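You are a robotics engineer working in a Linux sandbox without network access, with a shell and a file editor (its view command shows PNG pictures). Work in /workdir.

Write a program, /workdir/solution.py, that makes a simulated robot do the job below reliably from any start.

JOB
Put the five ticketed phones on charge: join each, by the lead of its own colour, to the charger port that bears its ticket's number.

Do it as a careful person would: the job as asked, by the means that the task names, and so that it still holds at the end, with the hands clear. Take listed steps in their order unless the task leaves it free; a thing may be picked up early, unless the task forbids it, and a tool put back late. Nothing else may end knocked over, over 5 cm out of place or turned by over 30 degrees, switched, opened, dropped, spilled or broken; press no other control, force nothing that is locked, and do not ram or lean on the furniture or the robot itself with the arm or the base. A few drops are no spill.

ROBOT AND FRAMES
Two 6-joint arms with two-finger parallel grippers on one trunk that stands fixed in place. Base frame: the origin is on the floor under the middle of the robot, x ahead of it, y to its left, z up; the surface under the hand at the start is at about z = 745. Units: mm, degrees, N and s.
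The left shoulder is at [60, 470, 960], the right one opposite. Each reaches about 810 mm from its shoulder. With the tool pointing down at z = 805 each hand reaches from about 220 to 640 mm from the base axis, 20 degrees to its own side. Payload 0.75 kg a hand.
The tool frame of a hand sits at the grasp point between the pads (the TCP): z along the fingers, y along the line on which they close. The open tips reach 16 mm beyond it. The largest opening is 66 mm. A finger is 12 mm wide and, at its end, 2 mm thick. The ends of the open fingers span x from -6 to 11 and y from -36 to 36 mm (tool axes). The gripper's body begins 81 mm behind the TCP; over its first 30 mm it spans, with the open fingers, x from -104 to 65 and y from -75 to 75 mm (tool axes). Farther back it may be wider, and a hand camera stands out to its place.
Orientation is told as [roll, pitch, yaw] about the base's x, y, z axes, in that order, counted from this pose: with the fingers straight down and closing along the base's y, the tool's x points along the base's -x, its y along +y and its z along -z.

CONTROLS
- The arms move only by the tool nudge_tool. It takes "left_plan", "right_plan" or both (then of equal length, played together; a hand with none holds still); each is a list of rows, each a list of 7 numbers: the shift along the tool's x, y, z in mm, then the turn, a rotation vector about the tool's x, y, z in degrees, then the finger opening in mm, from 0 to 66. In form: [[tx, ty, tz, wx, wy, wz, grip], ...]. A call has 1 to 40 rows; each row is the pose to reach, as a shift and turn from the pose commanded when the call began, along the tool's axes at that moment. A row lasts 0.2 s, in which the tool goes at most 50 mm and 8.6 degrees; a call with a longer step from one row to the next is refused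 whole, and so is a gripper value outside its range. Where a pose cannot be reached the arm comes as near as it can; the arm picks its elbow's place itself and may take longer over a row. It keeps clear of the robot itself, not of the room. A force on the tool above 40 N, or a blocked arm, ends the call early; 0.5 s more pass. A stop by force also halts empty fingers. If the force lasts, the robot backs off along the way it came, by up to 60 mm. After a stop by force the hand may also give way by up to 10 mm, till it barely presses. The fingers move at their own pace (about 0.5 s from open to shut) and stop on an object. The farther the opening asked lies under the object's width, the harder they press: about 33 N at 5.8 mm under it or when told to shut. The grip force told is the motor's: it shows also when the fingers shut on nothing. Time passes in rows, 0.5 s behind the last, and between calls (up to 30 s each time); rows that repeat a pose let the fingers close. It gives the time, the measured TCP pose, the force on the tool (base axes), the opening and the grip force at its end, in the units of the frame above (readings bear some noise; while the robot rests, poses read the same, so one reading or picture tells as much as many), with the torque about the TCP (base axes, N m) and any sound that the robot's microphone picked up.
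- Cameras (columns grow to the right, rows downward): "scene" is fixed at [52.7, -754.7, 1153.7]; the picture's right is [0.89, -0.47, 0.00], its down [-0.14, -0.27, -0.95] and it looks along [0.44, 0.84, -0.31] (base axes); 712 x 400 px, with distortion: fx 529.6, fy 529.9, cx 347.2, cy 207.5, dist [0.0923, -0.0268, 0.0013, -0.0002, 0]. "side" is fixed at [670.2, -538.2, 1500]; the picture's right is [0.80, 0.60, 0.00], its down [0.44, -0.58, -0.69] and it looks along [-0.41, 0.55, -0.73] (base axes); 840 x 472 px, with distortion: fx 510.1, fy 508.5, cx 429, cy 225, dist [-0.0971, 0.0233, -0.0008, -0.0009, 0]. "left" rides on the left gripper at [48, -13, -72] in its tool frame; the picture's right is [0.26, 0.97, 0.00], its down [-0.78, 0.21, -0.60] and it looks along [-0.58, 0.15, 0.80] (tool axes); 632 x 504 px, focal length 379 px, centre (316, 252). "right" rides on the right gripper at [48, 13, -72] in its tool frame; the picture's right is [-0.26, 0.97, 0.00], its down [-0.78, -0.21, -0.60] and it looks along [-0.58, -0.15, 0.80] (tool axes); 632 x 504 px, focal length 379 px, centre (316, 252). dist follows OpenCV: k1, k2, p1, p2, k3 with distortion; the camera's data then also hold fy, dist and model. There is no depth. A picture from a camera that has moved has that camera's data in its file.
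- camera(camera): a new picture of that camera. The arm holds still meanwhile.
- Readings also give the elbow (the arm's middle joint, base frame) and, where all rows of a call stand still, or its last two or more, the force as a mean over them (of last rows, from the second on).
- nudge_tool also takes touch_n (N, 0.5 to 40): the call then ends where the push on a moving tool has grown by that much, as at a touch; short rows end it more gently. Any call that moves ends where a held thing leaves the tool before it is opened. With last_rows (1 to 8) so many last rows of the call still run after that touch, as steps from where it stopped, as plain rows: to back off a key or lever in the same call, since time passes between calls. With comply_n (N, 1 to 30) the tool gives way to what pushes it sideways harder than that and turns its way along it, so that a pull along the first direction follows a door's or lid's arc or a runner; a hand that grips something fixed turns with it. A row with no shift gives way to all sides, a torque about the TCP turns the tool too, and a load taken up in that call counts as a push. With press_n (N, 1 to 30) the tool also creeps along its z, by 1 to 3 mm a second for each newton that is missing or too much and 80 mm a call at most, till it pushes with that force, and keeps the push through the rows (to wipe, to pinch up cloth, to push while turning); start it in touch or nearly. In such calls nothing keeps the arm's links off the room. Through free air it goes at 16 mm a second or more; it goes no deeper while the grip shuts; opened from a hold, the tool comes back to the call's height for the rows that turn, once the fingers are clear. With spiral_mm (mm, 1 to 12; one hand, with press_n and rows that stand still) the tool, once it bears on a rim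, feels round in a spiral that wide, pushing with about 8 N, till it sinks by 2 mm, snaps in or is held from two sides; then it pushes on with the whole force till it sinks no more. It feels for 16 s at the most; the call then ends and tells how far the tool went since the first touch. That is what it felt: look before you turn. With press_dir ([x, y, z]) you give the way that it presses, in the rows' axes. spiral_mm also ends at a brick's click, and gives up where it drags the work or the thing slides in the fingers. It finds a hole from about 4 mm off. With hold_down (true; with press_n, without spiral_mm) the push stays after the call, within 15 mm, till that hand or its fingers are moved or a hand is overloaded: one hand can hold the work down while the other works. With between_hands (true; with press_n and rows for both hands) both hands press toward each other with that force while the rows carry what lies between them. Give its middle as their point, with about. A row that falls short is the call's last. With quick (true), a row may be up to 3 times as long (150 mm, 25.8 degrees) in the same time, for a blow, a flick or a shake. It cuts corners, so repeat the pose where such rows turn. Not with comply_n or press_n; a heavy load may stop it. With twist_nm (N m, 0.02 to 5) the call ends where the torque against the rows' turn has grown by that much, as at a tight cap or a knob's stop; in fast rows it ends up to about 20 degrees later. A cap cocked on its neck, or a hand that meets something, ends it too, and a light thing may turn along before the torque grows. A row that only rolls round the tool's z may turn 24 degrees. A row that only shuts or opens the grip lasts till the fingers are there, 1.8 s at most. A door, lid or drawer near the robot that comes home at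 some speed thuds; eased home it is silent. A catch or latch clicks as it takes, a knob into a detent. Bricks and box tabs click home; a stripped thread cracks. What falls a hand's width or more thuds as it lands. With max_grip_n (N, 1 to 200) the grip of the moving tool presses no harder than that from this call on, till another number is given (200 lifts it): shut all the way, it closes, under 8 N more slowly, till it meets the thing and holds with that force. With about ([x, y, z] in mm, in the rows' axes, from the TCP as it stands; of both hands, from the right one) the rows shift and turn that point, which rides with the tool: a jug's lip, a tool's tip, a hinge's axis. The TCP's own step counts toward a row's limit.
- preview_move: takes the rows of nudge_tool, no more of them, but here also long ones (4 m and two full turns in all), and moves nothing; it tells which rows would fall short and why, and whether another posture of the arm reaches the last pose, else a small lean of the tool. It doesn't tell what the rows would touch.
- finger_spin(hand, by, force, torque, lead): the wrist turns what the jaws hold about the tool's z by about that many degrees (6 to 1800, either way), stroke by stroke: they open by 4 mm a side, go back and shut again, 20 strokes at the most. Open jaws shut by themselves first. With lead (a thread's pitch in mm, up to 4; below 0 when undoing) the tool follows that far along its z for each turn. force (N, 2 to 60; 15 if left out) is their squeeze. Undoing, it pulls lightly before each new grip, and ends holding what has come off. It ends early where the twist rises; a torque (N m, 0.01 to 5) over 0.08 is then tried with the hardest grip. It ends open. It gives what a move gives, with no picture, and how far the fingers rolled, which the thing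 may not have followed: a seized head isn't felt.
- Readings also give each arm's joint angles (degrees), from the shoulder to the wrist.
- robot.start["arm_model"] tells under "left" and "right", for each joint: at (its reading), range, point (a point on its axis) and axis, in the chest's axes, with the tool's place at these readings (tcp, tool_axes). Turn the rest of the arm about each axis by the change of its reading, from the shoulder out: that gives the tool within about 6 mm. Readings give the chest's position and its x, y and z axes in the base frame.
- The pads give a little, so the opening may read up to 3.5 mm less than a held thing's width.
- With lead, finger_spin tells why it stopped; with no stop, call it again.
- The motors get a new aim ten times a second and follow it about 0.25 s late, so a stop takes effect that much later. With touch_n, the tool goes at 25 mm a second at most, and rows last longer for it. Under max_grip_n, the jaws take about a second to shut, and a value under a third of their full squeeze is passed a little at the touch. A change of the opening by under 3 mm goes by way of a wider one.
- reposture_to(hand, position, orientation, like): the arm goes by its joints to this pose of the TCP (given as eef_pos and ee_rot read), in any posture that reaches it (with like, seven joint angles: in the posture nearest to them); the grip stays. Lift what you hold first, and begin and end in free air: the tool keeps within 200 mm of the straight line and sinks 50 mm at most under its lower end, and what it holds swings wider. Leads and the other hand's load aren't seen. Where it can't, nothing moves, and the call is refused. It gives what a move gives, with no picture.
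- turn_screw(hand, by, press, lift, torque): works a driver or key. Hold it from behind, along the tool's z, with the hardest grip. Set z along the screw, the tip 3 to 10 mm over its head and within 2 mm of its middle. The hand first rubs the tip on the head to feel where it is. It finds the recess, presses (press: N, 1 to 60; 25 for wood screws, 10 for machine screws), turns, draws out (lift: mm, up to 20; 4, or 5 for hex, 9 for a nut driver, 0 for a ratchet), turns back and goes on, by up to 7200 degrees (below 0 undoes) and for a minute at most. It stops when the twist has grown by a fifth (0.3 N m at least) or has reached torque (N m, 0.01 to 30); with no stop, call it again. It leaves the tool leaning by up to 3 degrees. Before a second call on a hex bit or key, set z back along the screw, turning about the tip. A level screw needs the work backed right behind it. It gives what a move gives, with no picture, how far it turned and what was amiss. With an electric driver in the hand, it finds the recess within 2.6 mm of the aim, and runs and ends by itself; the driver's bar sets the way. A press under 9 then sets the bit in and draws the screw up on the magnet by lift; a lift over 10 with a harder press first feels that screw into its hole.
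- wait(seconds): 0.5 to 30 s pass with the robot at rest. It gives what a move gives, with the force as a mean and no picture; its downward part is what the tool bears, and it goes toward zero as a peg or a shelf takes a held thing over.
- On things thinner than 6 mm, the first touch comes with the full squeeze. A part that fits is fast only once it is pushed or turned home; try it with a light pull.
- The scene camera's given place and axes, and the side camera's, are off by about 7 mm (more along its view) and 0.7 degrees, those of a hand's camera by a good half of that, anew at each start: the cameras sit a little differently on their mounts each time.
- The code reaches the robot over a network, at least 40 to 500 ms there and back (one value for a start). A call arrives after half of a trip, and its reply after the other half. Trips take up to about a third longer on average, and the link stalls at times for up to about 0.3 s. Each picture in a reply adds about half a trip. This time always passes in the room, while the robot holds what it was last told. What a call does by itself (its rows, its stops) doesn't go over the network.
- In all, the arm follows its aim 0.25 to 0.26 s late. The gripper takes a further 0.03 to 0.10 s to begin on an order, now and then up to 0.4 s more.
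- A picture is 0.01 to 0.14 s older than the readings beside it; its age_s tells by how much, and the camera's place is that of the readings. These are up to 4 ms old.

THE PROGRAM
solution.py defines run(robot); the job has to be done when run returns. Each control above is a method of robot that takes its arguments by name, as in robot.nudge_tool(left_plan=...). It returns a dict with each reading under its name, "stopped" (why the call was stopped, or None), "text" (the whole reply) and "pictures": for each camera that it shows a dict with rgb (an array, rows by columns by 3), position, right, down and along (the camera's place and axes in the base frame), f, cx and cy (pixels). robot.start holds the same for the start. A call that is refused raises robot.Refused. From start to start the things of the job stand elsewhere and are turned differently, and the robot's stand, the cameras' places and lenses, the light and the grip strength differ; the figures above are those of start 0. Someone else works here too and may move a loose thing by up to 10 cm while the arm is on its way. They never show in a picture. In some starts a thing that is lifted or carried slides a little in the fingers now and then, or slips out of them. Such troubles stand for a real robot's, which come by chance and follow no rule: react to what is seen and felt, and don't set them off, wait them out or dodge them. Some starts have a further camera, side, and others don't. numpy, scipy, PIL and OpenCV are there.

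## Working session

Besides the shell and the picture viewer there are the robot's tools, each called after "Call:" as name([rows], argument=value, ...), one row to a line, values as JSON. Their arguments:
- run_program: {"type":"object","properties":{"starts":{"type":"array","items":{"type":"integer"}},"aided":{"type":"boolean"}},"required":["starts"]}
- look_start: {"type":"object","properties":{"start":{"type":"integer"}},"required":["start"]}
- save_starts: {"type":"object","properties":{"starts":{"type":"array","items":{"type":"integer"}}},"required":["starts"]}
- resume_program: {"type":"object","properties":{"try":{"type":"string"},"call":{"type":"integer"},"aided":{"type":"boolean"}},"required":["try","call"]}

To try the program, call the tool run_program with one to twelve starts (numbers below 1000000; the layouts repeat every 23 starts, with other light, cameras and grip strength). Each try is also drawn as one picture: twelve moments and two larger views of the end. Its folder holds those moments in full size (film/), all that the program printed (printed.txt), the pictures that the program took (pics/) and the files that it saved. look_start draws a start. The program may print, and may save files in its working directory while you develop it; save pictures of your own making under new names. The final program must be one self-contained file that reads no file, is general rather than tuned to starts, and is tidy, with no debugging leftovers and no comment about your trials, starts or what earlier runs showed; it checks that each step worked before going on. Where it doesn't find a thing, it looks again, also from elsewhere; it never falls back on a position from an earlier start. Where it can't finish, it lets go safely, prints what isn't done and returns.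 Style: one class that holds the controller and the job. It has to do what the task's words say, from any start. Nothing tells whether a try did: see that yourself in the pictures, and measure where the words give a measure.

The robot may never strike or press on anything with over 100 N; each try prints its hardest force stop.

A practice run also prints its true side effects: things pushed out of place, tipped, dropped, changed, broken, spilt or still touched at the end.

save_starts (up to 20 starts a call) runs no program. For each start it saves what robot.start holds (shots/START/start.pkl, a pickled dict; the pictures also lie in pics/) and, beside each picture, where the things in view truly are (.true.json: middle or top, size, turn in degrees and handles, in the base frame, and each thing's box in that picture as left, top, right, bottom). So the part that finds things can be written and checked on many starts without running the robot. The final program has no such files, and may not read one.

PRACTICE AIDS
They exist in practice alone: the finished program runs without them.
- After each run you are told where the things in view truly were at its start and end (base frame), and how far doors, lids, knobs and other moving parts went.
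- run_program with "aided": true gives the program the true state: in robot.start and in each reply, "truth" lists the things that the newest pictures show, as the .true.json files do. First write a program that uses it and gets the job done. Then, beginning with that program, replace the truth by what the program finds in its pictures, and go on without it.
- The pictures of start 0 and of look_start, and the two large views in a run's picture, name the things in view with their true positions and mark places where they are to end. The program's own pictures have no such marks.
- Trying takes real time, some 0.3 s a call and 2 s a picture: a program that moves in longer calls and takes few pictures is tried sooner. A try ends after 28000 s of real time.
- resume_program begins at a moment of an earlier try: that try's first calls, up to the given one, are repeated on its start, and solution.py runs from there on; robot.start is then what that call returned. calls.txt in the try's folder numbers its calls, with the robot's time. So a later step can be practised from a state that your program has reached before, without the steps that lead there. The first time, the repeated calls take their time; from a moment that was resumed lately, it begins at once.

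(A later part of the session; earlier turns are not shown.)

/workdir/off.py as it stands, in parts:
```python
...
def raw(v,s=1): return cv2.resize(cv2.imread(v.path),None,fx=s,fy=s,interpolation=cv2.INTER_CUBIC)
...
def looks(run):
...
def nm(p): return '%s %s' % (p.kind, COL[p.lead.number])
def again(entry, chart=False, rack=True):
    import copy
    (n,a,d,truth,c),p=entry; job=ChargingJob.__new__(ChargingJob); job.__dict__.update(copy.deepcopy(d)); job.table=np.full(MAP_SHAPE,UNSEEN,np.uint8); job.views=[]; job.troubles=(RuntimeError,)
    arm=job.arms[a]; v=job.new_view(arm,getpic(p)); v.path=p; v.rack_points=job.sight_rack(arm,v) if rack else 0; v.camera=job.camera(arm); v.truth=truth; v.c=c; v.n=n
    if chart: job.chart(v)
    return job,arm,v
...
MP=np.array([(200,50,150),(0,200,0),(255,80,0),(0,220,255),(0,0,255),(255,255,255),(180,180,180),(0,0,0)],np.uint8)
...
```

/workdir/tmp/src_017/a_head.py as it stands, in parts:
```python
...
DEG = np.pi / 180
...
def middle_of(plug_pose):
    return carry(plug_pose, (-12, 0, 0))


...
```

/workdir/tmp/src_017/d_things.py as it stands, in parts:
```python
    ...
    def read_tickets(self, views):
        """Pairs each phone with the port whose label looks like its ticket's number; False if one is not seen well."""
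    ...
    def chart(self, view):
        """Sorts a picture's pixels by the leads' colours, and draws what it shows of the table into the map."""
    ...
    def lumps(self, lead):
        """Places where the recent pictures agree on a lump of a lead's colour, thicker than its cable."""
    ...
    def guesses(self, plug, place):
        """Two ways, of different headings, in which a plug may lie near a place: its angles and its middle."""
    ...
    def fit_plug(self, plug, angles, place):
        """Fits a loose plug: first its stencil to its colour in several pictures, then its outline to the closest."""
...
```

```bash
cd /workdir && for s in 0 3 5 6 7 9; do echo == $s; python - <<EOF
import re
L=open('runs/017_start$s/notes.txt').read().split('\n')
for i,l in enumerate(L):
    if l.startswith('   approach'):
        z=re.search(r'z\[(.*?)\]',l); 
        if not z: continue
        z=[float(x) for x in z[1].split()]
        if z[1]-z[0]>12:
            ck=[x for x in L[:i] if x.startswith('CK')][-1]
            print(ck, '|',re.sub(r'\s+',' ',l[11:].split('goal')[0]))
            n=0
            for m in L[i+1:]:
                if m.startswith((' grip 0','SETBACK','TRIED')) or (m.startswith(' held') and n<1): print('       ',re.sub(r'\s+',' ',m)[:150]); n+=m.startswith(' held')
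                if m.startswith(('TRIED','SETBACK')): break
EOF
done
```

```text
== 0
CK 275 t501 ADVANCE large yellow |  [-202.5 18.1 4.8] [ 0.3 8.3 78.9] TRUE [-204.4 17.3 7. ] yaw 79.0 tilt 75 z[-2. 15.] 
         grip 0 -> 15.7 33.0 F [-1.2 4.3 0. ]
         held True [-13.6 -0.1 11.8] [ 0.3 -31.8 -0.2] 0.85 [-207.5 -9.7 56.3] [-0.7 13.5 78.8] TRUE [-209.4 -9.7 57. ] yaw 79.0 tilt 77 z[49. 66.]
        TRIED large yellow True t569
CK 417 t776 ADVANCE small yellow |  [-141.9 131.5 11.5] [90. -3.5 70. ] TRUE [-150.7 128.6 10. ] yaw 131.0 tilt 64 z[-3. 23.] 
         grip 0 -> 7.0 32.8 F [-0.3 2.2 0.9]
         held False [-25. 13.5 0. ] [-90. 0. 29.5] False [-148.3 109.3 57.2] [90.3 -4.1 71. ] TRUE [-160.4 104.6 56. ] yaw 163.0 tilt 66 z[44. 68.]
        SETBACK small yellow RuntimeError('something else came up with it')
CK 442 t830 ADVANCE small yellow |  [-180.4 119.7 4. ] [ -0.1 0.3 168.3] TRUE [-164.5 116. 7. ] yaw -13.0 tilt 98 z[ 0. 14.] 
         grip 0 -> 11.3 33.3 F [-1.9 2.9 1.2]
         held True [-24.3 -0.3 14.7] [ -1.4 -3.9 179.2] 0.9 [-155.3 112.4 50.8] [ -2. -4.6 169. ] TRUE [-138.4 109.2 49. ] yaw -12.0 tilt 93 z[44. 54.]
        TRIED small yellow False t877
CK 463 t877 ADVANCE small yellow |  [-105.2 266.4 4.1] [ 0.5 -0.3 94.6] TRUE [-106.9 248.3 7. ] yaw 264.0 tilt 64 z[-3. 18.] 
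         grip 0 -> 0.0 31.7 F [ 1. -1.8 6.3]
        SETBACK small yellow RuntimeError('the fingers did not close on it alone')
CK 601 t1109 ADVANCE small blue |  [-40.4 55.8 3.5] [ 0.1 1.7 21.9] TRUE [-41.8 56.1 6. ] yaw 21.0 tilt 78 z[-1. 13.] 
         grip 0 -> 11.3 33.0 F [-1.1 -2.8 2.6]
         held True [-17.8 -0. 14.3] [ -0.1 -36.5 -0.1] 0.88 [-66.4 43.7 43.5] [-0.1 4.4 21.4] TRUE [-66.9 44.3 44. ] yaw 22.0 tilt 86 z[39. 49.]
        TRIED small blue True t1210
CK 693 t1286 ADVANCE large blue |  [-184.6 8. 3.2] [-0.6 0.5 29.1] TRUE [-186.3 7.6 7. ] yaw 25.0 tilt 72 z[-3. 17.] 
         grip 0 -> 15.9 33.6 F [-0.4 -2. 1.1]
         held True [-17.5 0. 17.4] [ -0. -33.5 -0. ] 0.5 [-206. -4.5 45.7] [-0.6 0.5 28.7] TRUE [-206.7 -3.8 51. ] yaw 30.0 tilt 74 z[42. 60.]
        TRIED large blue True t1365
CK 741 t1365 ADVANCE small yellow |  [-129.8 254.8 4.1] [ 0.7 2.5 86.2] TRUE [-132.6 235.3 5. ] yaw 266.0 tilt 80 z[-1. 12.] 
         grip 0 -> 11.6 33.2 F [-0.3 -0.8 1.6]
         held True [-13.8 -0.2 14.1] [ 0.5 -44. -1.2] 0.77 [-129.8 226.9 50.4] [ 0.2 10.6 87. ] TRUE [-132.5 208.3 51. ] yaw 267.0 tilt 80 z[45. 58.]
        TRIED small yellow True t1431
== 3
CK 46 t101 ADVANCE small blue |  [-187.1 -115.4 3.7] [ 0. 3.9 -71.3] TRUE [-189.4 -114.4 7. ] yaw -73.0 tilt 90 z[ 0. 15.] 
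         grip 0 -> 7.0 20.3 F [ 2.3 4.5 -0.1]
         held True [-14.3 -15.8 0. ] [ 90. 0. -21.9] 0.88 [-196.1 -94.3 45.6] [-90.4 3.5 -71.9] TRUE [-208.9 -89.5 50. ] yaw 228.0 tilt 88 z[44. 57.]
        TRIED small blue False t145
CK 108 t272 ADVANCE small blue |  [-195.8 -239.5 1.6] [ 1.8 37.2 58.7] TRUE [-202.3 -255.5 7. ] yaw 255.0 tilt 71 z[-2. 17.] 
         grip 0 -> 13.0 19.7 F [-0.5 -2.4 1.7]
         held True [-9.2 -3.5 16.1] [ 14.3 -23.7 -4.3] 0.74 [-205.5 -258.7 47. ] [-13.7 24.7 56.5] TRUE [-217.8 -275.3 53. ] yaw 237.0 tilt 92 z[47. 59.]
        SETBACK small blue RuntimeError('it is not held as it should be')
== 5
CK 210 t369 ADVANCE small yellow |  [-137.2 23.8 5.7] [90. 10.3 40.8] TRUE [-152. 22.4 9. ] yaw 133.0 tilt 66 z[-3. 21.] 
         grip 0 -> 7.0 25.6 F [-2.6 1.8 2.6]
         held True [-18.9 12.3 0. ] [-90. -0. 43.3] 0.68 [-154.6 7.1 50.3] [90.4 10.6 41.4] TRUE [-159.9 15.3 52. ] yaw 124.0 tilt 82 z[43. 60.]
        SETBACK small yellow RuntimeError('there is no room to lay it down')
CK 232 t444 ADVANCE small yellow |  [-153.3 56.3 11.3] [ 90. 1.3 137.9] TRUE [-150.3 57.1 9. ] yaw 112.0 tilt 78 z[-1. 19.] 
         grip 0 -> 6.8 26.0 F [-2.9 2.1 0.7]
         held True [-16.3 11.5 0.2] [ 89.7 0.9 -172.4] 0.79 [-134.3 38.2 53.9] [ 89.6 6.2 138.5] TRUE [-121.8 38.2 53. ] yaw 45.0 tilt 79 z[44. 62.]
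        TRIED small yellow False t489
CK 253 t489 ADVANCE small yellow |  [-135.7 128.1 5. ] [ -0. 2.2 150.1] TRUE [-137.2 129. 8. ] yaw 145.0 tilt 61 z[-3. 19.] 
         grip 0 -> 11.1 26.2 F [-0.5 0.9 1.5]
         held True [-20.6 -0.3 11. ] [ -1.8 0.6 179.1] 0.54 [-116. 117.5 51.8] [ -2.1 0. 151. ] TRUE [-115.6 117.4 54. ] yaw 150.0 tilt 61 z[43. 65.]
        TRIED small yellow False t534
CK 274 t534 ADVANCE small yellow |  [-195.7 29.3 7.2] [90.2 -2. 65.4] TRUE [-203.7 12.1 7. ] yaw 245.0 tilt 89 z[ 0. 15.] 
         grip 0 -> 13.0 25.8 F [-1.6 4. 3. ]
         held True [-18.3 -8.8 -8.2] [126.6 22.1 -26.2] 0.88 [-205.6 5.3 50.8] [-131.4 -0.6 66. ] TRUE [-214.4 -11.1 51. ] yaw 247.0 tilt 90 z[44. 59.]
        TRIED small yellow False t578
CK 699 t1203 ADVANCE large purple |  [-91.3 20.4 3.4] [ 0.3 7.1 66.8] TRUE [-91.6 19.7 6. ] yaw 66.0 tilt 82 z[-1. 12.] 
         grip 0 -> 15.9 26.2 F [-1.3 2.5 1.9]
         held True [-14.4 -0.1 13.1] [ 0.2 -25.2 -0.3] 0.78 [-100. -2.5 51.1] [-0.2 6.7 66.9] TRUE [-100.7 -2.2 52. ] yaw 67.0 tilt 84 z[46. 58.]
        TRIED large purple True t1296
== 6
CK 470 t842 ADVANCE large yellow |  [-177.9 -17.2 15. ] [ 93.4 -16.8 54. ] TRUE [-175.9 -25.5 13. ] yaw -17.0 tilt 105 z[ 0. 26.] 
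         grip 0 -> 8.1 33.4 F [ 1.3 -3.3 -0.1]
         held True [-17.9 12.7 -0.8] [-93.3 0.9 16.2] 0.82 [-192.5 -38.9 61. ] [ 93.7 -16.6 54.4] TRUE [-192.2 -51. 59. ] yaw -36.0 tilt 106 z[46. 72.]
        SETBACK large yellow RuntimeError('there is no room to lay it down')
CK 495 t913 ADVANCE large yellow |  [-82.9 -93.9 9.5] [ 0. -5.2 15.2] TRUE [-103.2 -98.9 9. ] yaw 193.0 tilt 90 z[ 0. 19.] 
        SETBACK large yellow RuntimeError('the fingers came down on something')
CK 515 t966 ADVANCE large yellow |  [-94.9 -77.9 7.7] [-0.4 -4.3 36.4] TRUE [-109.7 -88.1 7. ] yaw 217.0 tilt 99 z[ 0. 14.] 
         grip 0 -> 15.7 33.2 F [ 2. 2. -0.5]
         held True [-17.6 0.1 13.7] [ -0.2 -16.7 -0.2] 0.87 [-113.9 -94.9 53.8] [ 0.4 -7.7 35.9] TRUE [-127.8 -105. 52. ] yaw 216.0 tilt 98 z[45. 59.]
        TRIED large yellow False t1020
CK 593 t1135 ADVANCE large yellow |  [-160.8 -19.3 7.3] [ -1.7 0.6 141.6] TRUE [-161.4 -19.5 8. ] yaw 139.0 tilt 80 z[ 0. 16.] 
         grip 0 -> 15.8 33.1 F [ 1.1 -1.5 0.3]
         held True [-17.6 0.3 9.3] [ -0.3 9.5 178.5] 0.86 [-138.9 -36.6 52. ] [ -0.3 9.2 142.8] TRUE [-139.7 -36.9 53. ] yaw 143.0 tilt 79 z[45. 60.]
        TRIED large yellow False t1183
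CK 615 t1183 ADVANCE large yellow |  [-127.2 137.4 7.1] [89.6 9.6 89.8] TRUE [-137.4 128. 10. ] yaw 180.0 tilt 75 z[-2. 23.] 
         grip 0 -> 7.8 33.1 F [-1.8 2.3 0.3]
         held False [-24.6 9.8 0.1] [-89.7 -0.2 34.6] False [-124.1 111.5 51.5] [90.1 9.1 90.1] TRUE [-134.4 106.1 54. ] yaw 179.0 tilt 83 z[43. 64.]
        SETBACK large yellow RuntimeError('something else came up with it')
CK 639 t1239 ADVANCE large yellow |  [-145.9 93.9 4.2] [ 0. 3.5 -40. ] TRUE [-147.3 96.8 10. ] yaw -38.0 tilt 90 z[ 0. 19.] 
         grip 0 -> 17.9 33.3 F [-1. 1.7 3.4]
         held True [-22.9 -6. 9.1] [ 35. -18.8 -12.4] 0.88 [-164.3 108.9 50.1] [-32.7 6. -39.9] TRUE [-164.2 109. 50. ] yaw -36.0 tilt 85 z[40. 60.]
        TRIED large yellow False t1284
CK 659 t1284 ADVANCE large yellow |  [-184. 108.9 6.4] [ 0. 0. -36.] TRUE [-186.9 110.4 9. ] yaw -33.0 tilt 83 z[-1. 19.] 
        SETBACK large yellow RuntimeError('the fingers came down on something')
CK 671 t1310 ADVANCE large yellow |  [-193.5 108.8 4.8] [ 0. 13.2 -21.8] TRUE [-196.3 108.6 8. ] yaw -24.0 tilt 79 z[-2. 17.] 
         grip 0 -> 15.8 33.3 F [-0.6 1.4 1.2]
         held True [-12.3 -0.1 13.1] [ 0.1 -36.9 -0.3] 0.81 [-216.8 119.6 51.4] [ 0.8 12.9 -21.3] TRUE [-217.1 119. 52. ] yaw -21.0 tilt 78 z[44. 60.]
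        SETBACK large yellow RuntimeError('it is not held as it should be')
CK 693 t1355 ADVANCE large yellow |  [-92.4 1. 4.4] [ 1. 20.2 -138.9] TRUE [-81. 10.7 10. ] yaw 34.0 tilt 67 z[-3. 23.] 
         grip 0 -> 15.8 31.7 F [-2.6 2.4 1. ]
         held True [-11.3 0.2 12.7] [ -1.3 -26. 1.1] 0.89 [-90.3 0.8 56.9] [ 0.5 8.1 -140.4] TRUE [-80.4 10.3 57. ] yaw 39.0 tilt 83 z[51. 64.]
        TRIED large yellow True t1475
== 7
CK 379 t710 ADVANCE large purple |  [-192.6 -5.1 6.4] [ 0.7 0.5 32. ] TRUE [-193.8 -5.5 9. ] yaw 32.0 tilt 90 z[ 0. 18.] 
         grip 0 -> 17.3 33.0 F [-1.2 3.3 0.5]
         held True [-19.7 -7. 7.6] [ 46.7 -24.8 -22.9] 0.87 [-210. -17.5 55.1] [-41.1 0.7 31.7] TRUE [-209.8 -17.5 55. ] yaw 32.0 tilt 90 z[46. 63.]
        TRIED large purple False t752
CK 398 t752 ADVANCE large purple |  [-227.1 57.7 8.3] [ 0. -10.1 67.1] TRUE [-227.6 56.7 9. ] yaw 66.0 tilt 90 z[ 0. 18.] 
        SETBACK large purple RuntimeError('the fingers came down on something')
CK 409 t775 ADVANCE large purple |  [-207.8 46.8 6.2] [ 0. -4.7 61.5] TRUE [-208.5 46.2 9. ] yaw 58.0 tilt 90 z[ 0. 18.] 
         grip 0 -> 16.7 33.2 F [ 0.2 -0.1 1.8]
         held True [-27.2 12.2 6.8] [-64.1 -13.1 26.3] 0.5 [-215.7 28.1 54.6] [61.5 -3.9 60.9] TRUE [-214.6 32.2 59. ] yaw 59.0 tilt 92 z[49. 69.]
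        SETBACK large purple RuntimeError('there is no room to lay it down')
CK 427 t835 ADVANCE large purple |  [-207.1 51.1 6.9] [ 0. -6.5 53.3] TRUE [-211.3 49. 9. ] yaw 56.0 tilt 90 z[ 0. 19.] 
        SETBACK large purple RuntimeError('the fingers came down on something')
CK 442 t865 ADVANCE large purple |  [-221.8 61.3 6.6] [ 0.9 -0.9 69.8] TRUE [-224.1 59.9 9. ] yaw 70.0 tilt 90 z[ 0. 18.] 
        SETBACK large purple RuntimeError('the fingers came down on something')
CK 455 t892 ADVANCE large purple |  [-212.2 55. 8.6] [ 0. -10.7 68.7] TRUE [-212.6 54.7 9. ] yaw 66.0 tilt 90 z[ 0. 18.] 
         grip 0 -> 17.8 33.2 F [-2.2 2.4 4.3]
         held False [-21. -0. 16.4] [ -0. -22.3 -0. ] False [-220.3 32.1 52.8] [ 0.3 -10.6 69.5] TRUE [-218.4 35.7 54. ] yaw 65.0 tilt 90 z[45. 63.]
        SETBACK large purple RuntimeError('something else came up with it')
CK 627 t1201 ADVANCE large purple |  [-157.1 17.7 7.6] [ 0.5 -4.8 38.5] TRUE [-159.4 16.3 9. ] yaw 39.0 tilt 90 z[ 0. 18.] 
         grip 0 -> 17.4 33.4 F [ 1.8 -5. 7.8]
         held True [-11.5 -3.3 11.7] [ 17.6 -24.7 -7. ] 0.75 [-180. 3.1 50.1] [-14.8 0.2 37.8] TRUE [-180.3 3.1 49. ] yaw 37.0 tilt 91 z[42. 56.]
        TRIED large purple False t1240
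CK 645 t1240 ADVANCE large purple |  [-125.2 1.9 5.6] [ 0. -2. 23.7] TRUE [-127.1 0. 8. ] yaw 21.0 tilt 90 z[ 0. 15.] 
         grip 0 -> 17.4 32.9 F [-2.4 2.8 1.1]
         held True [-18.1 -3.8 12.5] [ 18.4 -25.4 -6.9] 0.87 [-144.3 -7.3 51.7] [-15.6 1.3 23.3] TRUE [-145.2 -7.7 52. ] yaw 23.0 tilt 89 z[45. 58.]
        TRIED large purple False t1276
CK 663 t1276 ADVANCE large purple |  [-184.2 7.5 7.6] [ 0. -8.2 50.7] TRUE [-184.2 7.2 7. ] yaw 47.0 tilt 90 z[ 0. 14.] 
         grip 0 -> 17.4 33.0 F [-0.2 0.5 1.3]
         held True [-20.7 -3.6 11.8] [ 20.3 -33.8 -11.3] 0.88 [-195.8 -9.5 54.1] [-17.1 2.6 50.4] TRUE [-196.6 -9.5 55. ] yaw 50.0 tilt 90 z[48. 62.]
        TRIED large purple True t1446
== 9
CK 475 t797 ADVANCE small yellow |  [-178.4 -4.5 8.7] [ 1.5 -8.2 53.7] TRUE [-178.9 -4.9 7. ] yaw 54.0 tilt 90 z[ 0. 14.] 
        SETBACK small yellow RuntimeError('the fingers came down on something')
CK 487 t823 ADVANCE small yellow |  [-167.9 -10.8 5.4] [ 0.2 -1.1 43.6] TRUE [-169.8 -12.8 7. ] yaw 45.0 tilt 90 z[ 0. 14.] 
         grip 0 -> 11.6 22.9 F [ 0.2 -2.9 5.7]
         held True [-7.3 0.1 14.1] [ -0.8 -22.4 0. ] 0.89 [-186.9 -27.6 46.6] [ 1.4 4. 44.9] TRUE [-186.7 -27.9 47. ] yaw 44.0 tilt 87 z[42. 52.]
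        TRIED small yellow False t859
CK 631 t1066 ADVANCE large yellow |  [-44.4 56.3 4.3] [ 0.1 11.9 3.8] TRUE [-45.6 56.6 6. ] yaw 4.0 tilt 78 z[-2. 14.] 
         grip 0 -> 16.1 23.1 F [-2.4 1.6 1.3]
         held True [-15.2 0. 14.9] [ -0.3 -36. -0.6] 0.86 [-71.3 58. 48.5] [1.2 4.2 5.3] TRUE [-71.6 57.7 48. ] yaw 5.0 tilt 86 z[43. 54.]
        TRIED large yellow True t1121
CK 668 t1121 ADVANCE small yellow |  [-132. 72.4 5.2] [ 0. 13.3 42.2] TRUE [-135.4 70.7 9. ] yaw 50.0 tilt 67 z[-2. 21.] 
         grip 0 -> 11.7 23.1 F [ 0.7 -0.8 0.1]
         held True [-13. -0.6 11.9] [ 2.2 -53.2 -0.8] 0.77 [-154.3 54.2 53.3] [-1.2 20.5 42.1] TRUE [-153.5 54.9 56. ] yaw 42.0 tilt 70 z[46. 65.]
        TRIED small yellow False t1187
CK 701 t1187 ADVANCE small yellow |  [-219.5 -179.4 5.3] [ 0.1 -3.5 -41.5] TRUE [-235.6 -166.3 7. ] yaw 139.0 tilt 90 z[ 0. 15.] 
        SETBACK small yellow RuntimeError('the fingers came down on something')
CK 716 t1222 ADVANCE small yellow |  [-217.3 -173.7 7.4] [ 90. -3.5 -37.5] TRUE [-233.2 -162. 7. ] yaw 145.0 tilt 90 z[ 0. 15.] 
         grip 0 -> 6.7 23.4 F [-0.2 2.3 2. ]
         held True [-19.4 13.6 0.6] [-87.9 -0.7 37.1] 0.93 [-236. -154.7 49.1] [ 88.2 5.4 -37.6] TRUE [-248.1 -157.7 50. ] yaw 242.0 tilt 84 z[42. 58.]
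        TRIED small yellow False t1274
```

```bash
cd /workdir && awk '/^CK 588/{p=1} /^CK 612/{p=0} p' runs/017_start9/notes.txt | grep -v "trim to" | cut -c1-190; awk '/^CK 768/{p=1} /^CK 789/{p=0} p' runs/017_start9/notes.txt | grep -v "trim to" | cut -c1-190 | tail -14;  grep -B8 -A6 "SETBACK.*left the tool" runs/017_start5/notes.txt | cut -c1-190
```

```text
CK 588 t983 ADVANCE small green
  #589 r t987 [-148.9  -68.6  124.3] [ 0.4 -0.1 -0.4] want [ -108 -1486  1990] miss [-25   8  -1  16 -48  16] F [ 2.1  3.1 -0.6] w 65.8 j5 78 
  #590 look r 54 [-0.1  0.  -0. ] [0.1 0.3 0.1]
   fit small green [-124.5  -81.2    3.5] [  0.1  -0.5 -81.3] q 0.83 (0.85 0.78) m 0.88 looks 1 cpu 0.5
  #591 r t990 [-190.3 -103.   125.5] [ 0.6 -0.1  0.5] want [  144 -1128  2054] miss [ 11 -38  57  28 -79 -53] F [ 1.5  3.  -0.3] w 65.8 j5 69 
  #592 look r 86 [ 0. -0.  0.] [ 0.1  0.1 -0.1]
   fit small green [-125.   -81.2    4.9] [  0.2  -3.4 -82.2] q 0.82 (0.84 0.75) m 0.86 looks 2 cpu 0.8
 found small green [-125.   -81.2    4.9] [  0.2  -3.4 -82.2] TRUE [-124.8  -81.7    4. ] yaw -82.0 tilt 90 z[0. 8.]
 leg right relay cost 7.5 grip 4.5 [-48.1  -1.1  13. ] [ 0.   0.  -6.4] 15 CABLE cpu 0.4
  #593 r t996 [-205.5 -420.6  217. ] [ 0.4 -0.1 -0.3] want [-3548 -4620  4623] miss [  1  15   2  37 -36  15] F [ 2.   1.2 -0.7] w 65.8 j5 69 
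  #594 l t1000 [-153.   -14.4  122.7] [ 0.6  0.3 -0.2] want [ 3369  5336 -5776] miss [  1   2  43  -8  21 -15] F [-1.1  2.3  0.8] w 66.0 j5 72 
  #595 look l 39 [ 0.  -0.1 -0.1] [-0.2  0.2 -0.3]
 leg right relay cost 5.6 grip 2.6 [-47.9  -1.4  13. ] [ 0.  0. -0.] 15 CABLE cpu 0.2
  #596 l t1005 [-194.   314.2  218.2] [ 0.2 -0.   0.3] want [-3365 -5209  5677] miss [ 11  52 -83 -19  38  45] F [ 2.  -1.2  0.1] w 66.0 j5 67 
  #597 r t1010 [-133.6  -29.5   76.9] [  0.6   0.3 -81.9] want [ 3462  7366 -8824] miss [  36   33 -140  -19   43   11] F [-0.8 -0.3  0.6] w 28.6 j5 84 
  #598 look r 0 [-0.  0. -0.] [-0.  0.  0.]
   approach [-125.   -81.2    4.9] [  0.2  -3.4 -82.2] TRUE [-124.8  -81.7    4. ] yaw -82.0 tilt 90 z[0. 8.] goal [-132.9  -33.9   16.9] [  0.    0.  -82.2]
 grip 1 -> 0.0 18.1 F [-2.9 -4.  -0.6]
  #600 r t1014 [-132.8  -42.2   22.5] [ -1.   -1.3 -82.7] want [-36 236 498] miss [-40 -31  92 -17 104  15] F [-3.1 -3.5  5.2] w 0.0 j5 79 
  #601 r t1015 [-130.6  -36.5   22.6] [ -0.2  -0.5 -82.6] want [  47  115 -234] miss [-33 -32  62   0 -26   3] F [-3.3 -4.6  4.5] w 0.0 j5 78 
  #602 r t1017 [-131.4  -33.4   22.6] [  0.2  -0.4 -82.2] want [ 33  16 -33] miss [ -1  27 -56 -26  12  -1] F [-3.2 -5.2  3.6] w 0.0 j5 78 
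  #603 r t1018 [-135.3  -32.5   23. ] [ -0.1  -0.7 -81.8] want [ 10 -20  40] miss [ 25  18 -44   5  48  -6] F [ 2.   2.2 -0.3] w 0.0 j5 79 
   settled 0.0 above
 grip 15 -> 15.1 0.0 F [ 2.3  3.  -0.6]
  #605 r t1020 [-135.1  -30.2   20.4] [  0.1  -0.2 -81.9] want [-36  84 -49] miss [ 30 -48  31  19 -41   9] F [-3.  -5.3  5.3] w 14.5 j5 78 
  #606 r t1022 [-134.6  -30.3   19.7] [  0.2  -0.1 -81.9] want [-37  23  21] miss [ 33 -29   6  -2 -34  -5] F [-0.5  1.3 13.5] w 14.4 j5 78 
   settled 2.8 above
 grip 0 -> 2.1 22.4 F [-0.8 -1.3  8.6]
SETBACK small green RuntimeError('the right hand cannot reach that far')
   recover left
   recover right
  #608 r t1024 [-132.1  -31.1   20.9] [  0.2   0.1 -82.2] want [  0 -10   0] miss [ 3  4 -5  0  2  3] F [0.9 3.3 1.6] w 2.2 j5 78 
 spot [-185. -110.    0.] [  0.   0. -60.] cpu 0.1
    heard 609 ['heard: pop, pop']
  #609 r t1028 [-211.9  -72.1   25.2] [ -0.7   2.9 -60. ] want [  348 -2121  4015] miss [ 15  74  27 -19 -35  23] F [-0.3 -1.6  0.7] w 1.3 j5 57 
  #610 r t1030 [-206.7  -67.6   21.6] [  0.2   3.3 -60.2] want [-15  78 -20] miss [ -6  13 -81 -30  31  37] F [-2.1 -3.2  1.4] w 1.3 j5 57 
 grip 13.3 -> 13.7 0.0 F [-1.  -1.6  1.8]
  #612 r t1034 [-204.1  -69.4   88.1] [  0.8   3.5 -60.6] want [ -23 -664 -107] miss [  0 -29  22 -34 -21  41] F [-0.8  0.1 -2.6] w 13.8 j5 64 
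 grip 0 -> 11.6 22.8 F [-2.5 -1.9  0.6]
  #784 r t1370 [-104.   -57.4   66.5] [ -0.1  -0.1 103.5] want [  194   174 -1231] miss [  2 -66 113 -15 -88 -10] F [-0.3  1.1 -0.8] w 11.6 j5 81 
  #785 look r 0 [ 0. -0.  0.] [0. 0. 0.]
 held True [-25.8   0.6  12.4] [  2.   -5.  178.7] 0.89 [-97.8 -83.   56.7] [  2.1  -4.9 -75.3] TRUE [-98.6 -82.4  54. ] yaw -74.0 tilt 92 z[49. 59.]
 spot [ -85. -220.    0.] [  0.   0. -60.] cpu 0.1
    STOPPED 786 stopped in row 8 (right hand): the held thing left the tool; the commanded pose is now the measured one
  #786 r t1374 [ -98.9 -127.4  106.8] [  0.8  -2.4 111.1] want [-1287 -1903  4480] miss [  690   155 -1875  -364  1569  1729] F [-2.9 -0.5  0. ] w 0.0 j5 73 stopped in row 8 (right hand): th
SETBACK small green RuntimeError('the right hand was stopped: stopped in row 8 (right hand): the held thing left the tool; the commanded pose is now the measured one')
   recover left
   recover right
  #787 r t1375 [ -98.1 -125.   109.8] [  0.6  -2.4 111.1] want [ 0 -7 -7] miss [ 15  25 -88 -12  44  14] F [-0.8 -0.6 -0.5] w 0.0 j5 73 
 grip 8.0 -> 8.3 0.1 F [ 1.   1.4 -0.7]
  #789 r t1379 [ -99.  -126.3  167.8] [  1.3  -2.1 111. ] want [ -18 -331 -657] miss [14 67 18  1 12 24] F [ 0.3  0.8 -0.8] w 8.3 j5 83 
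TRIED small green False t1379
   settled 0.4 above
 grip 26.2 -> 25.6 0.1 F [ 4.1  2.8 -1.7]
  #803 r t1393 [ -26. -211.   55.] [  0.9  -0.3 159.4] want [ 29 142 -65] miss [ 30  -1  18  -8 -15  -1] F [-3.5 -2.2  0.6] w 25.6 j5 70 
     trim to [ -20.5 -214.4   39.8] off [-1.9  1.8 -0.8]
   settled -0.8 above
 grip 0 -> 11.6 26.0 F [-3.1 -0.9  0.4]
    STOPPED 805 stopped in row 8 (right hand): the held thing left the tool; the commanded pose is now the measured one
  #805 r t1397 [ -26.6 -209.4  101.8] [  0.5  -0.3 159.5] want [   0 -359 -220] miss [  8 -28  16   9 -26  -6] F [-0.8 -0.5 -0.9] w 0.0 j5 76 stopped in row 8 (right hand): the held thing le
SETBACK small green RuntimeError('the right hand was stopped: stopped in row 8 (right hand): the held thing left the tool; the commanded pose is now the measured one')
   recover left
   recover right
  #806 r t1399 [ -41.  -210.8  101. ] [  0.9  -0.4 159.7] want [  94 -284  513] miss [-11  32 -24 -12  28 -25] F [ 3.   2.7 -0.4] w 0.0 j5 74 
 grip 8.0 -> 7.9 0.0 F [ 0.4 -0.6  0.5]
  #808 r t1404 [ -42.1 -210.7  166. ] [  0.9  -0.5 159.7] want [   1 -350 -637] miss [  5 -33  62   1 -22   6] F [ 0.4 -0.4 -1.1] w 7.9 j5 83 
TRIED small green False t1404
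```

```bash
cd /workdir && grep -E "SURVEY|ORDER" runs/017_start4/notes.txt | cut -c1-170; head -775 runs/017_start4/notes.txt | awk '/ADVANCE large blue/{p=1} p' | grep -v "trim to" | cut -c1-170 | head -70
```

```text
SURVEY large purple 0 [-115.6 -124.2    3.1] [  0.7  -0.2 -15.1] TRUE [-116.8 -125.2    5. ] yaw -15.0 tilt 88 z[ 0. 10.]
SURVEY small purple -310 [-132.9 -172.5    4.7] [  0.   -4.1 -15.5] TRUE [-133.6 -172.4    4. ] yaw -16.0 tilt 90 z[0. 8.]
SURVEY large green 31 [-41.7 151.    4.4] [  0.6  -0.2 -23.9] TRUE [-42.3 150.4   4. ] yaw -25.0 tilt 90 z[0. 9.]
SURVEY small green -220 [-48.   99.    3.3] [  0.    1.2 -17. ] TRUE [-48.6  99.4   4. ] yaw -17.0 tilt 90 z[0. 8.]
SURVEY large blue -62 [-160.4 -498.     9.7] [87.1 -3.2 90.1] TRUE [-94.8 246.    4. ] yaw -14.0 tilt 90 z[0. 9.]
SURVEY small blue -130 [-108.1  195.1    3.6] [  0.1   0.7 -19.9] TRUE [-107.8  194.9    4. ] yaw -21.0 tilt 90 z[0. 8.]
SURVEY large yellow 62 [ -73.2 -287.8    4.5] [-0.4  3.3 10.6] TRUE [ -72.7 -288.4    4. ] yaw 11.0 tilt 90 z[0. 9.]
SURVEY small yellow 130 [ -63.1 -339.     3.8] [-0.2  3.1 10.8] TRUE [ -63.4 -339.3    4. ] yaw 11.0 tilt 90 z[0. 8.]
SURVEY large red -31 [-126.7    8.6    5.4] [ 0.3 -3.  26.5] TRUE [-127.4    8.7    4. ] yaw 26.0 tilt 90 z[0. 9.]
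SURVEY small red 220 [-107.9  -47.     3.1] [-0.1 -1.5 37.5] TRUE [-108.9  -46.9    4. ] yaw 36.0 tilt 90 z[0. 8.]
ORDER ['large red', 'small red', 'small green', 'large green', 'large yellow', 'small yellow', 'large purple', 'small purple', 'large blue', 'small blue']
CK 458 t815 ADVANCE large blue
  #459 r t818 [-174.7 -511.4  129.2] [-0.1 -0.7 -0. ] want [-3467 -1521  1052] miss [-17 -37 -57  -3  26 -11] F [ 0.   0.1 -1.5] w 66.0 j5 53 
  #460 look r 0 [ 0. -0.  0.] [-0.  0.  0.]
   fit large blue [-162.  -494.4   15.9] [89.3  3.3 88.9] q 0.52 (0.53 0.50) m 0.67 looks 1 cpu 0.9
  #461 r t821 [-222.6 -539.9  125.2] [-0.1  0.2 -0.1] want [-816 -629  845] miss [ 53  43 -52 -15  30  74] F [ 2.3 -0.4 -1.1] w 66.0 j5 52 
  #462 look r 0 [-0.  0. -0.] [-0.  0.  0.]
   fit large blue [-157.1 -496.6   13.1] [ -0.  -10.5  82. ] q 0.46 (0.57 0.20) m 0.61 looks 2 cpu 2.1
  #463 r t826 [-167.1 -473.9  124.5] [-0.1  0.3  0.5] want [1495  774 -947] miss [ -4   9   1 -18  15 -44] F [-2.  -0.2  0.1] w 66.0 j5 53 
  #464 look r 0 [-0.  0.  0.] [0. 0. 0.]
   fit large blue [-161.1 -499.6   10.7] [85.7 -6.2 91.5] q 0.60 (0.57 0.68) m 0.75 looks 3 cpu 2.7
 found large blue [-161.1 -499.6   10.7] [85.7 -6.2 91.5] TRUE [-99.1 251.1   4. ] yaw 46.0 tilt 90 z[0. 9.]
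 leg right relay cost 3.6 grip 0.6 [-18.3   0.   12.3] [  0. -33.   0.] 23.7659189952831 body cpu 0.1
 spot [ -85. -130.    0.] [ 0.  0. 60.] cpu 0.1
  #465 r t833 [-206.9 -131.3  230.3] [ 0.1 -0.1  0.4] want [ 5206  1376 -4176] miss [ 32 -81 114   3 -49 -11] F [-2.1 -2.1 -0.6] w 66.0 j5 81 
  #466 look r 138 [-0.  0.  0.] [-0.1  0.1  0.3]
  #467 r t839 [-158.8 -550.3   71.2] [  0.2 -32.8  91.3] want [-8311   762  3060] miss [ 33  16  -1  -3 -37  38] F [0.  0.  1.2] w 37.8 j5 65 
  #468 look r 53 [-0.1  0.1 -0.1] [-0.1  0.4  0.2]
   approach [-161.1 -499.6   10.7] [85.7 -6.2 91.5] TRUE [-99.1 251.1   4. ] yaw 46.0 tilt 90 z[0. 9.] goal [-160.6 -517.8   20.8] [  0.  -33.   91.5]
 grip 1 -> 0.1 25.7 F [ 0.  -0.2 -0.1]
  #470 r t844 [-157.9 -519.9   41.2] [ -0.2 -32.8  91.3] want [439 268 406] miss [-12  24 -44   4 -21  20] F [ 0.5 -0.3  0.6] w 0.1 j5 58 
  #471 r t845 [-160.2 -517.4   40.6] [  0.1 -33.1  91.2] want [ 15 -11  47] miss [  0  14  -8  15   8 -11] F [ 1.7 -1.6 -2. ] w 0.1 j5 58 
   settled -0.3 above
 grip 23.7659189952831 -> 23.9 0.0 F [ 1.5 -0.6 -2.2]
  #473 r t847 [-160.  -517.3   35.4] [  1.4 -34.5  90.2] want [  -4  300 -139] miss [ -32 -122   20   42  112    0] F [-6.7  0.9 20.9] w 23.1 j5 59 
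   settled 14.7 above
SETBACK large blue RuntimeError('the fingers came down on something')
   recover left
   recover right
 grip 31.1 -> 30.9 0.0 F [-4.   1.6 19.5]
  #475 r t852 [-158.5 -537.3   86.7] [  1.2 -34.1  90.5] want [-312 -759 -318] miss [  54   70   51    0 -142  -23] F [-0.2  1.3 -1.7] w 31.3 j5 67 
```

```bash
cd /workdir && cat > h9.py <<'EOF'
from off import *
run=sys.argv[1]; L=looks(run); ns=sorted(L); first=[n for n in ns if not L[n][0][2]['plugs']]
views=[]
for n in first: job,arm,v=again(L[n]); views.append(v)
views=[v for v in views if v.rack_points]; job.read_tickets(views)
for v in views: job.chart(v)
p=[p for p in job.plugs if nm(p)==sys.argv[2]][0]
print(p.lead.hue/DEG,p.lead.strength)
for pl in job.lumps(p.lead):
    print(pl,[(e.kind,round(f.quality,2),middle_of(f.pose).round()) for e in p.lead.plugs for g in job.guesses(e,pl) if (f:=job.fit_plug(e,*g))])
ims=[]
for v in views[:12]:
    ims.append(cv2.resize(np.hstack([raw(v),MP[v.loose]]),None,fx=.38,fy=.38,interpolation=cv2.INTER_AREA))
while len(ims)%3: ims.append(0*ims[0])
cv2.imwrite('tmp/m.png',np.vstack([np.hstack(ims[i:i+3]) for i in range(0,len(ims),3)]))
EOF
python h9.py 017_start4 "large blue"
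```

```text
-138.3557 0.5581496
[-154 -502    4] [('large', np.float64(0.71), array([-151., -502.,    7.])), ('large', np.float64(0.83), array([-160., -510.,    9.])), ('small', np.float64(0.81), array([-152., -502.,    4.])), ('small', np.float64(0.77), array([-161., -506.,   12.]))]
[-108  248   11] [('large', np.float64(0.79), array([-107.,  248.,    5.])), ('large', np.float64(0.48), array([-120.,  250.,   12.])), ('small', np.float64(0.67), array([-107.,  246.,    4.])), ('small', np.float64(0.33), array([-103.,  242.,    9.]))]
[-118  198    4] [('large', np.float64(0.79), array([-121.,  197.,    4.])), ('small', np.float64(0.88), array([-119.,  199.,    4.]))]
[-114 -504    4] [('large', np.float64(0.55), array([-121., -502.,    6.])), ('large', np.float64(0.47), array([-116., -499.,   12.])), ('small', np.float64(0.66), array([-114., -507.,    6.])), ('small', np.float64(0.59), array([-119., -502.,    4.]))]
[-122 -490   18] [('large', np.float64(0.36), array([-118., -505.,   10.])), ('large', np.float64(0.44), array([-120., -504.,    4.])), ('small', np.float64(0.55), array([-122., -500.,    7.])), ('small', np.float64(0.65), array([-114., -508.,    5.]))]
[-160 -532    4] [('large', np.float64(0.72), array([-160., -535.,    9.])), ('large', np.float64(0.38), array([-162., -518.,   11.])), ('small', np.float64(0.64), array([-160., -532.,    7.])), ('small', np.float64(0.36), array([-162., -522.,    4.]))]
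[-160 -516    4] [('large', np.float64(0.64), array([-157., -508.,    8.])), ('large', np.float64(0.7), array([-151., -499.,   11.])), ('small', np.float64(0.71), array([-160., -505.,   11.])), ('small', np.float64(0.81), array([-152., -499.,    7.]))]
[-122  250   11] [('large', np.float64(0.82), array([-107.,  248.,    5.])), ('large', np.float64(0.43), array([-118.,  249.,   11.])), ('small', np.float64(0.63), array([-108.,  247.,    4.])), ('small', np.float64(0.52), array([-115.,  248.,    9.]))]
```

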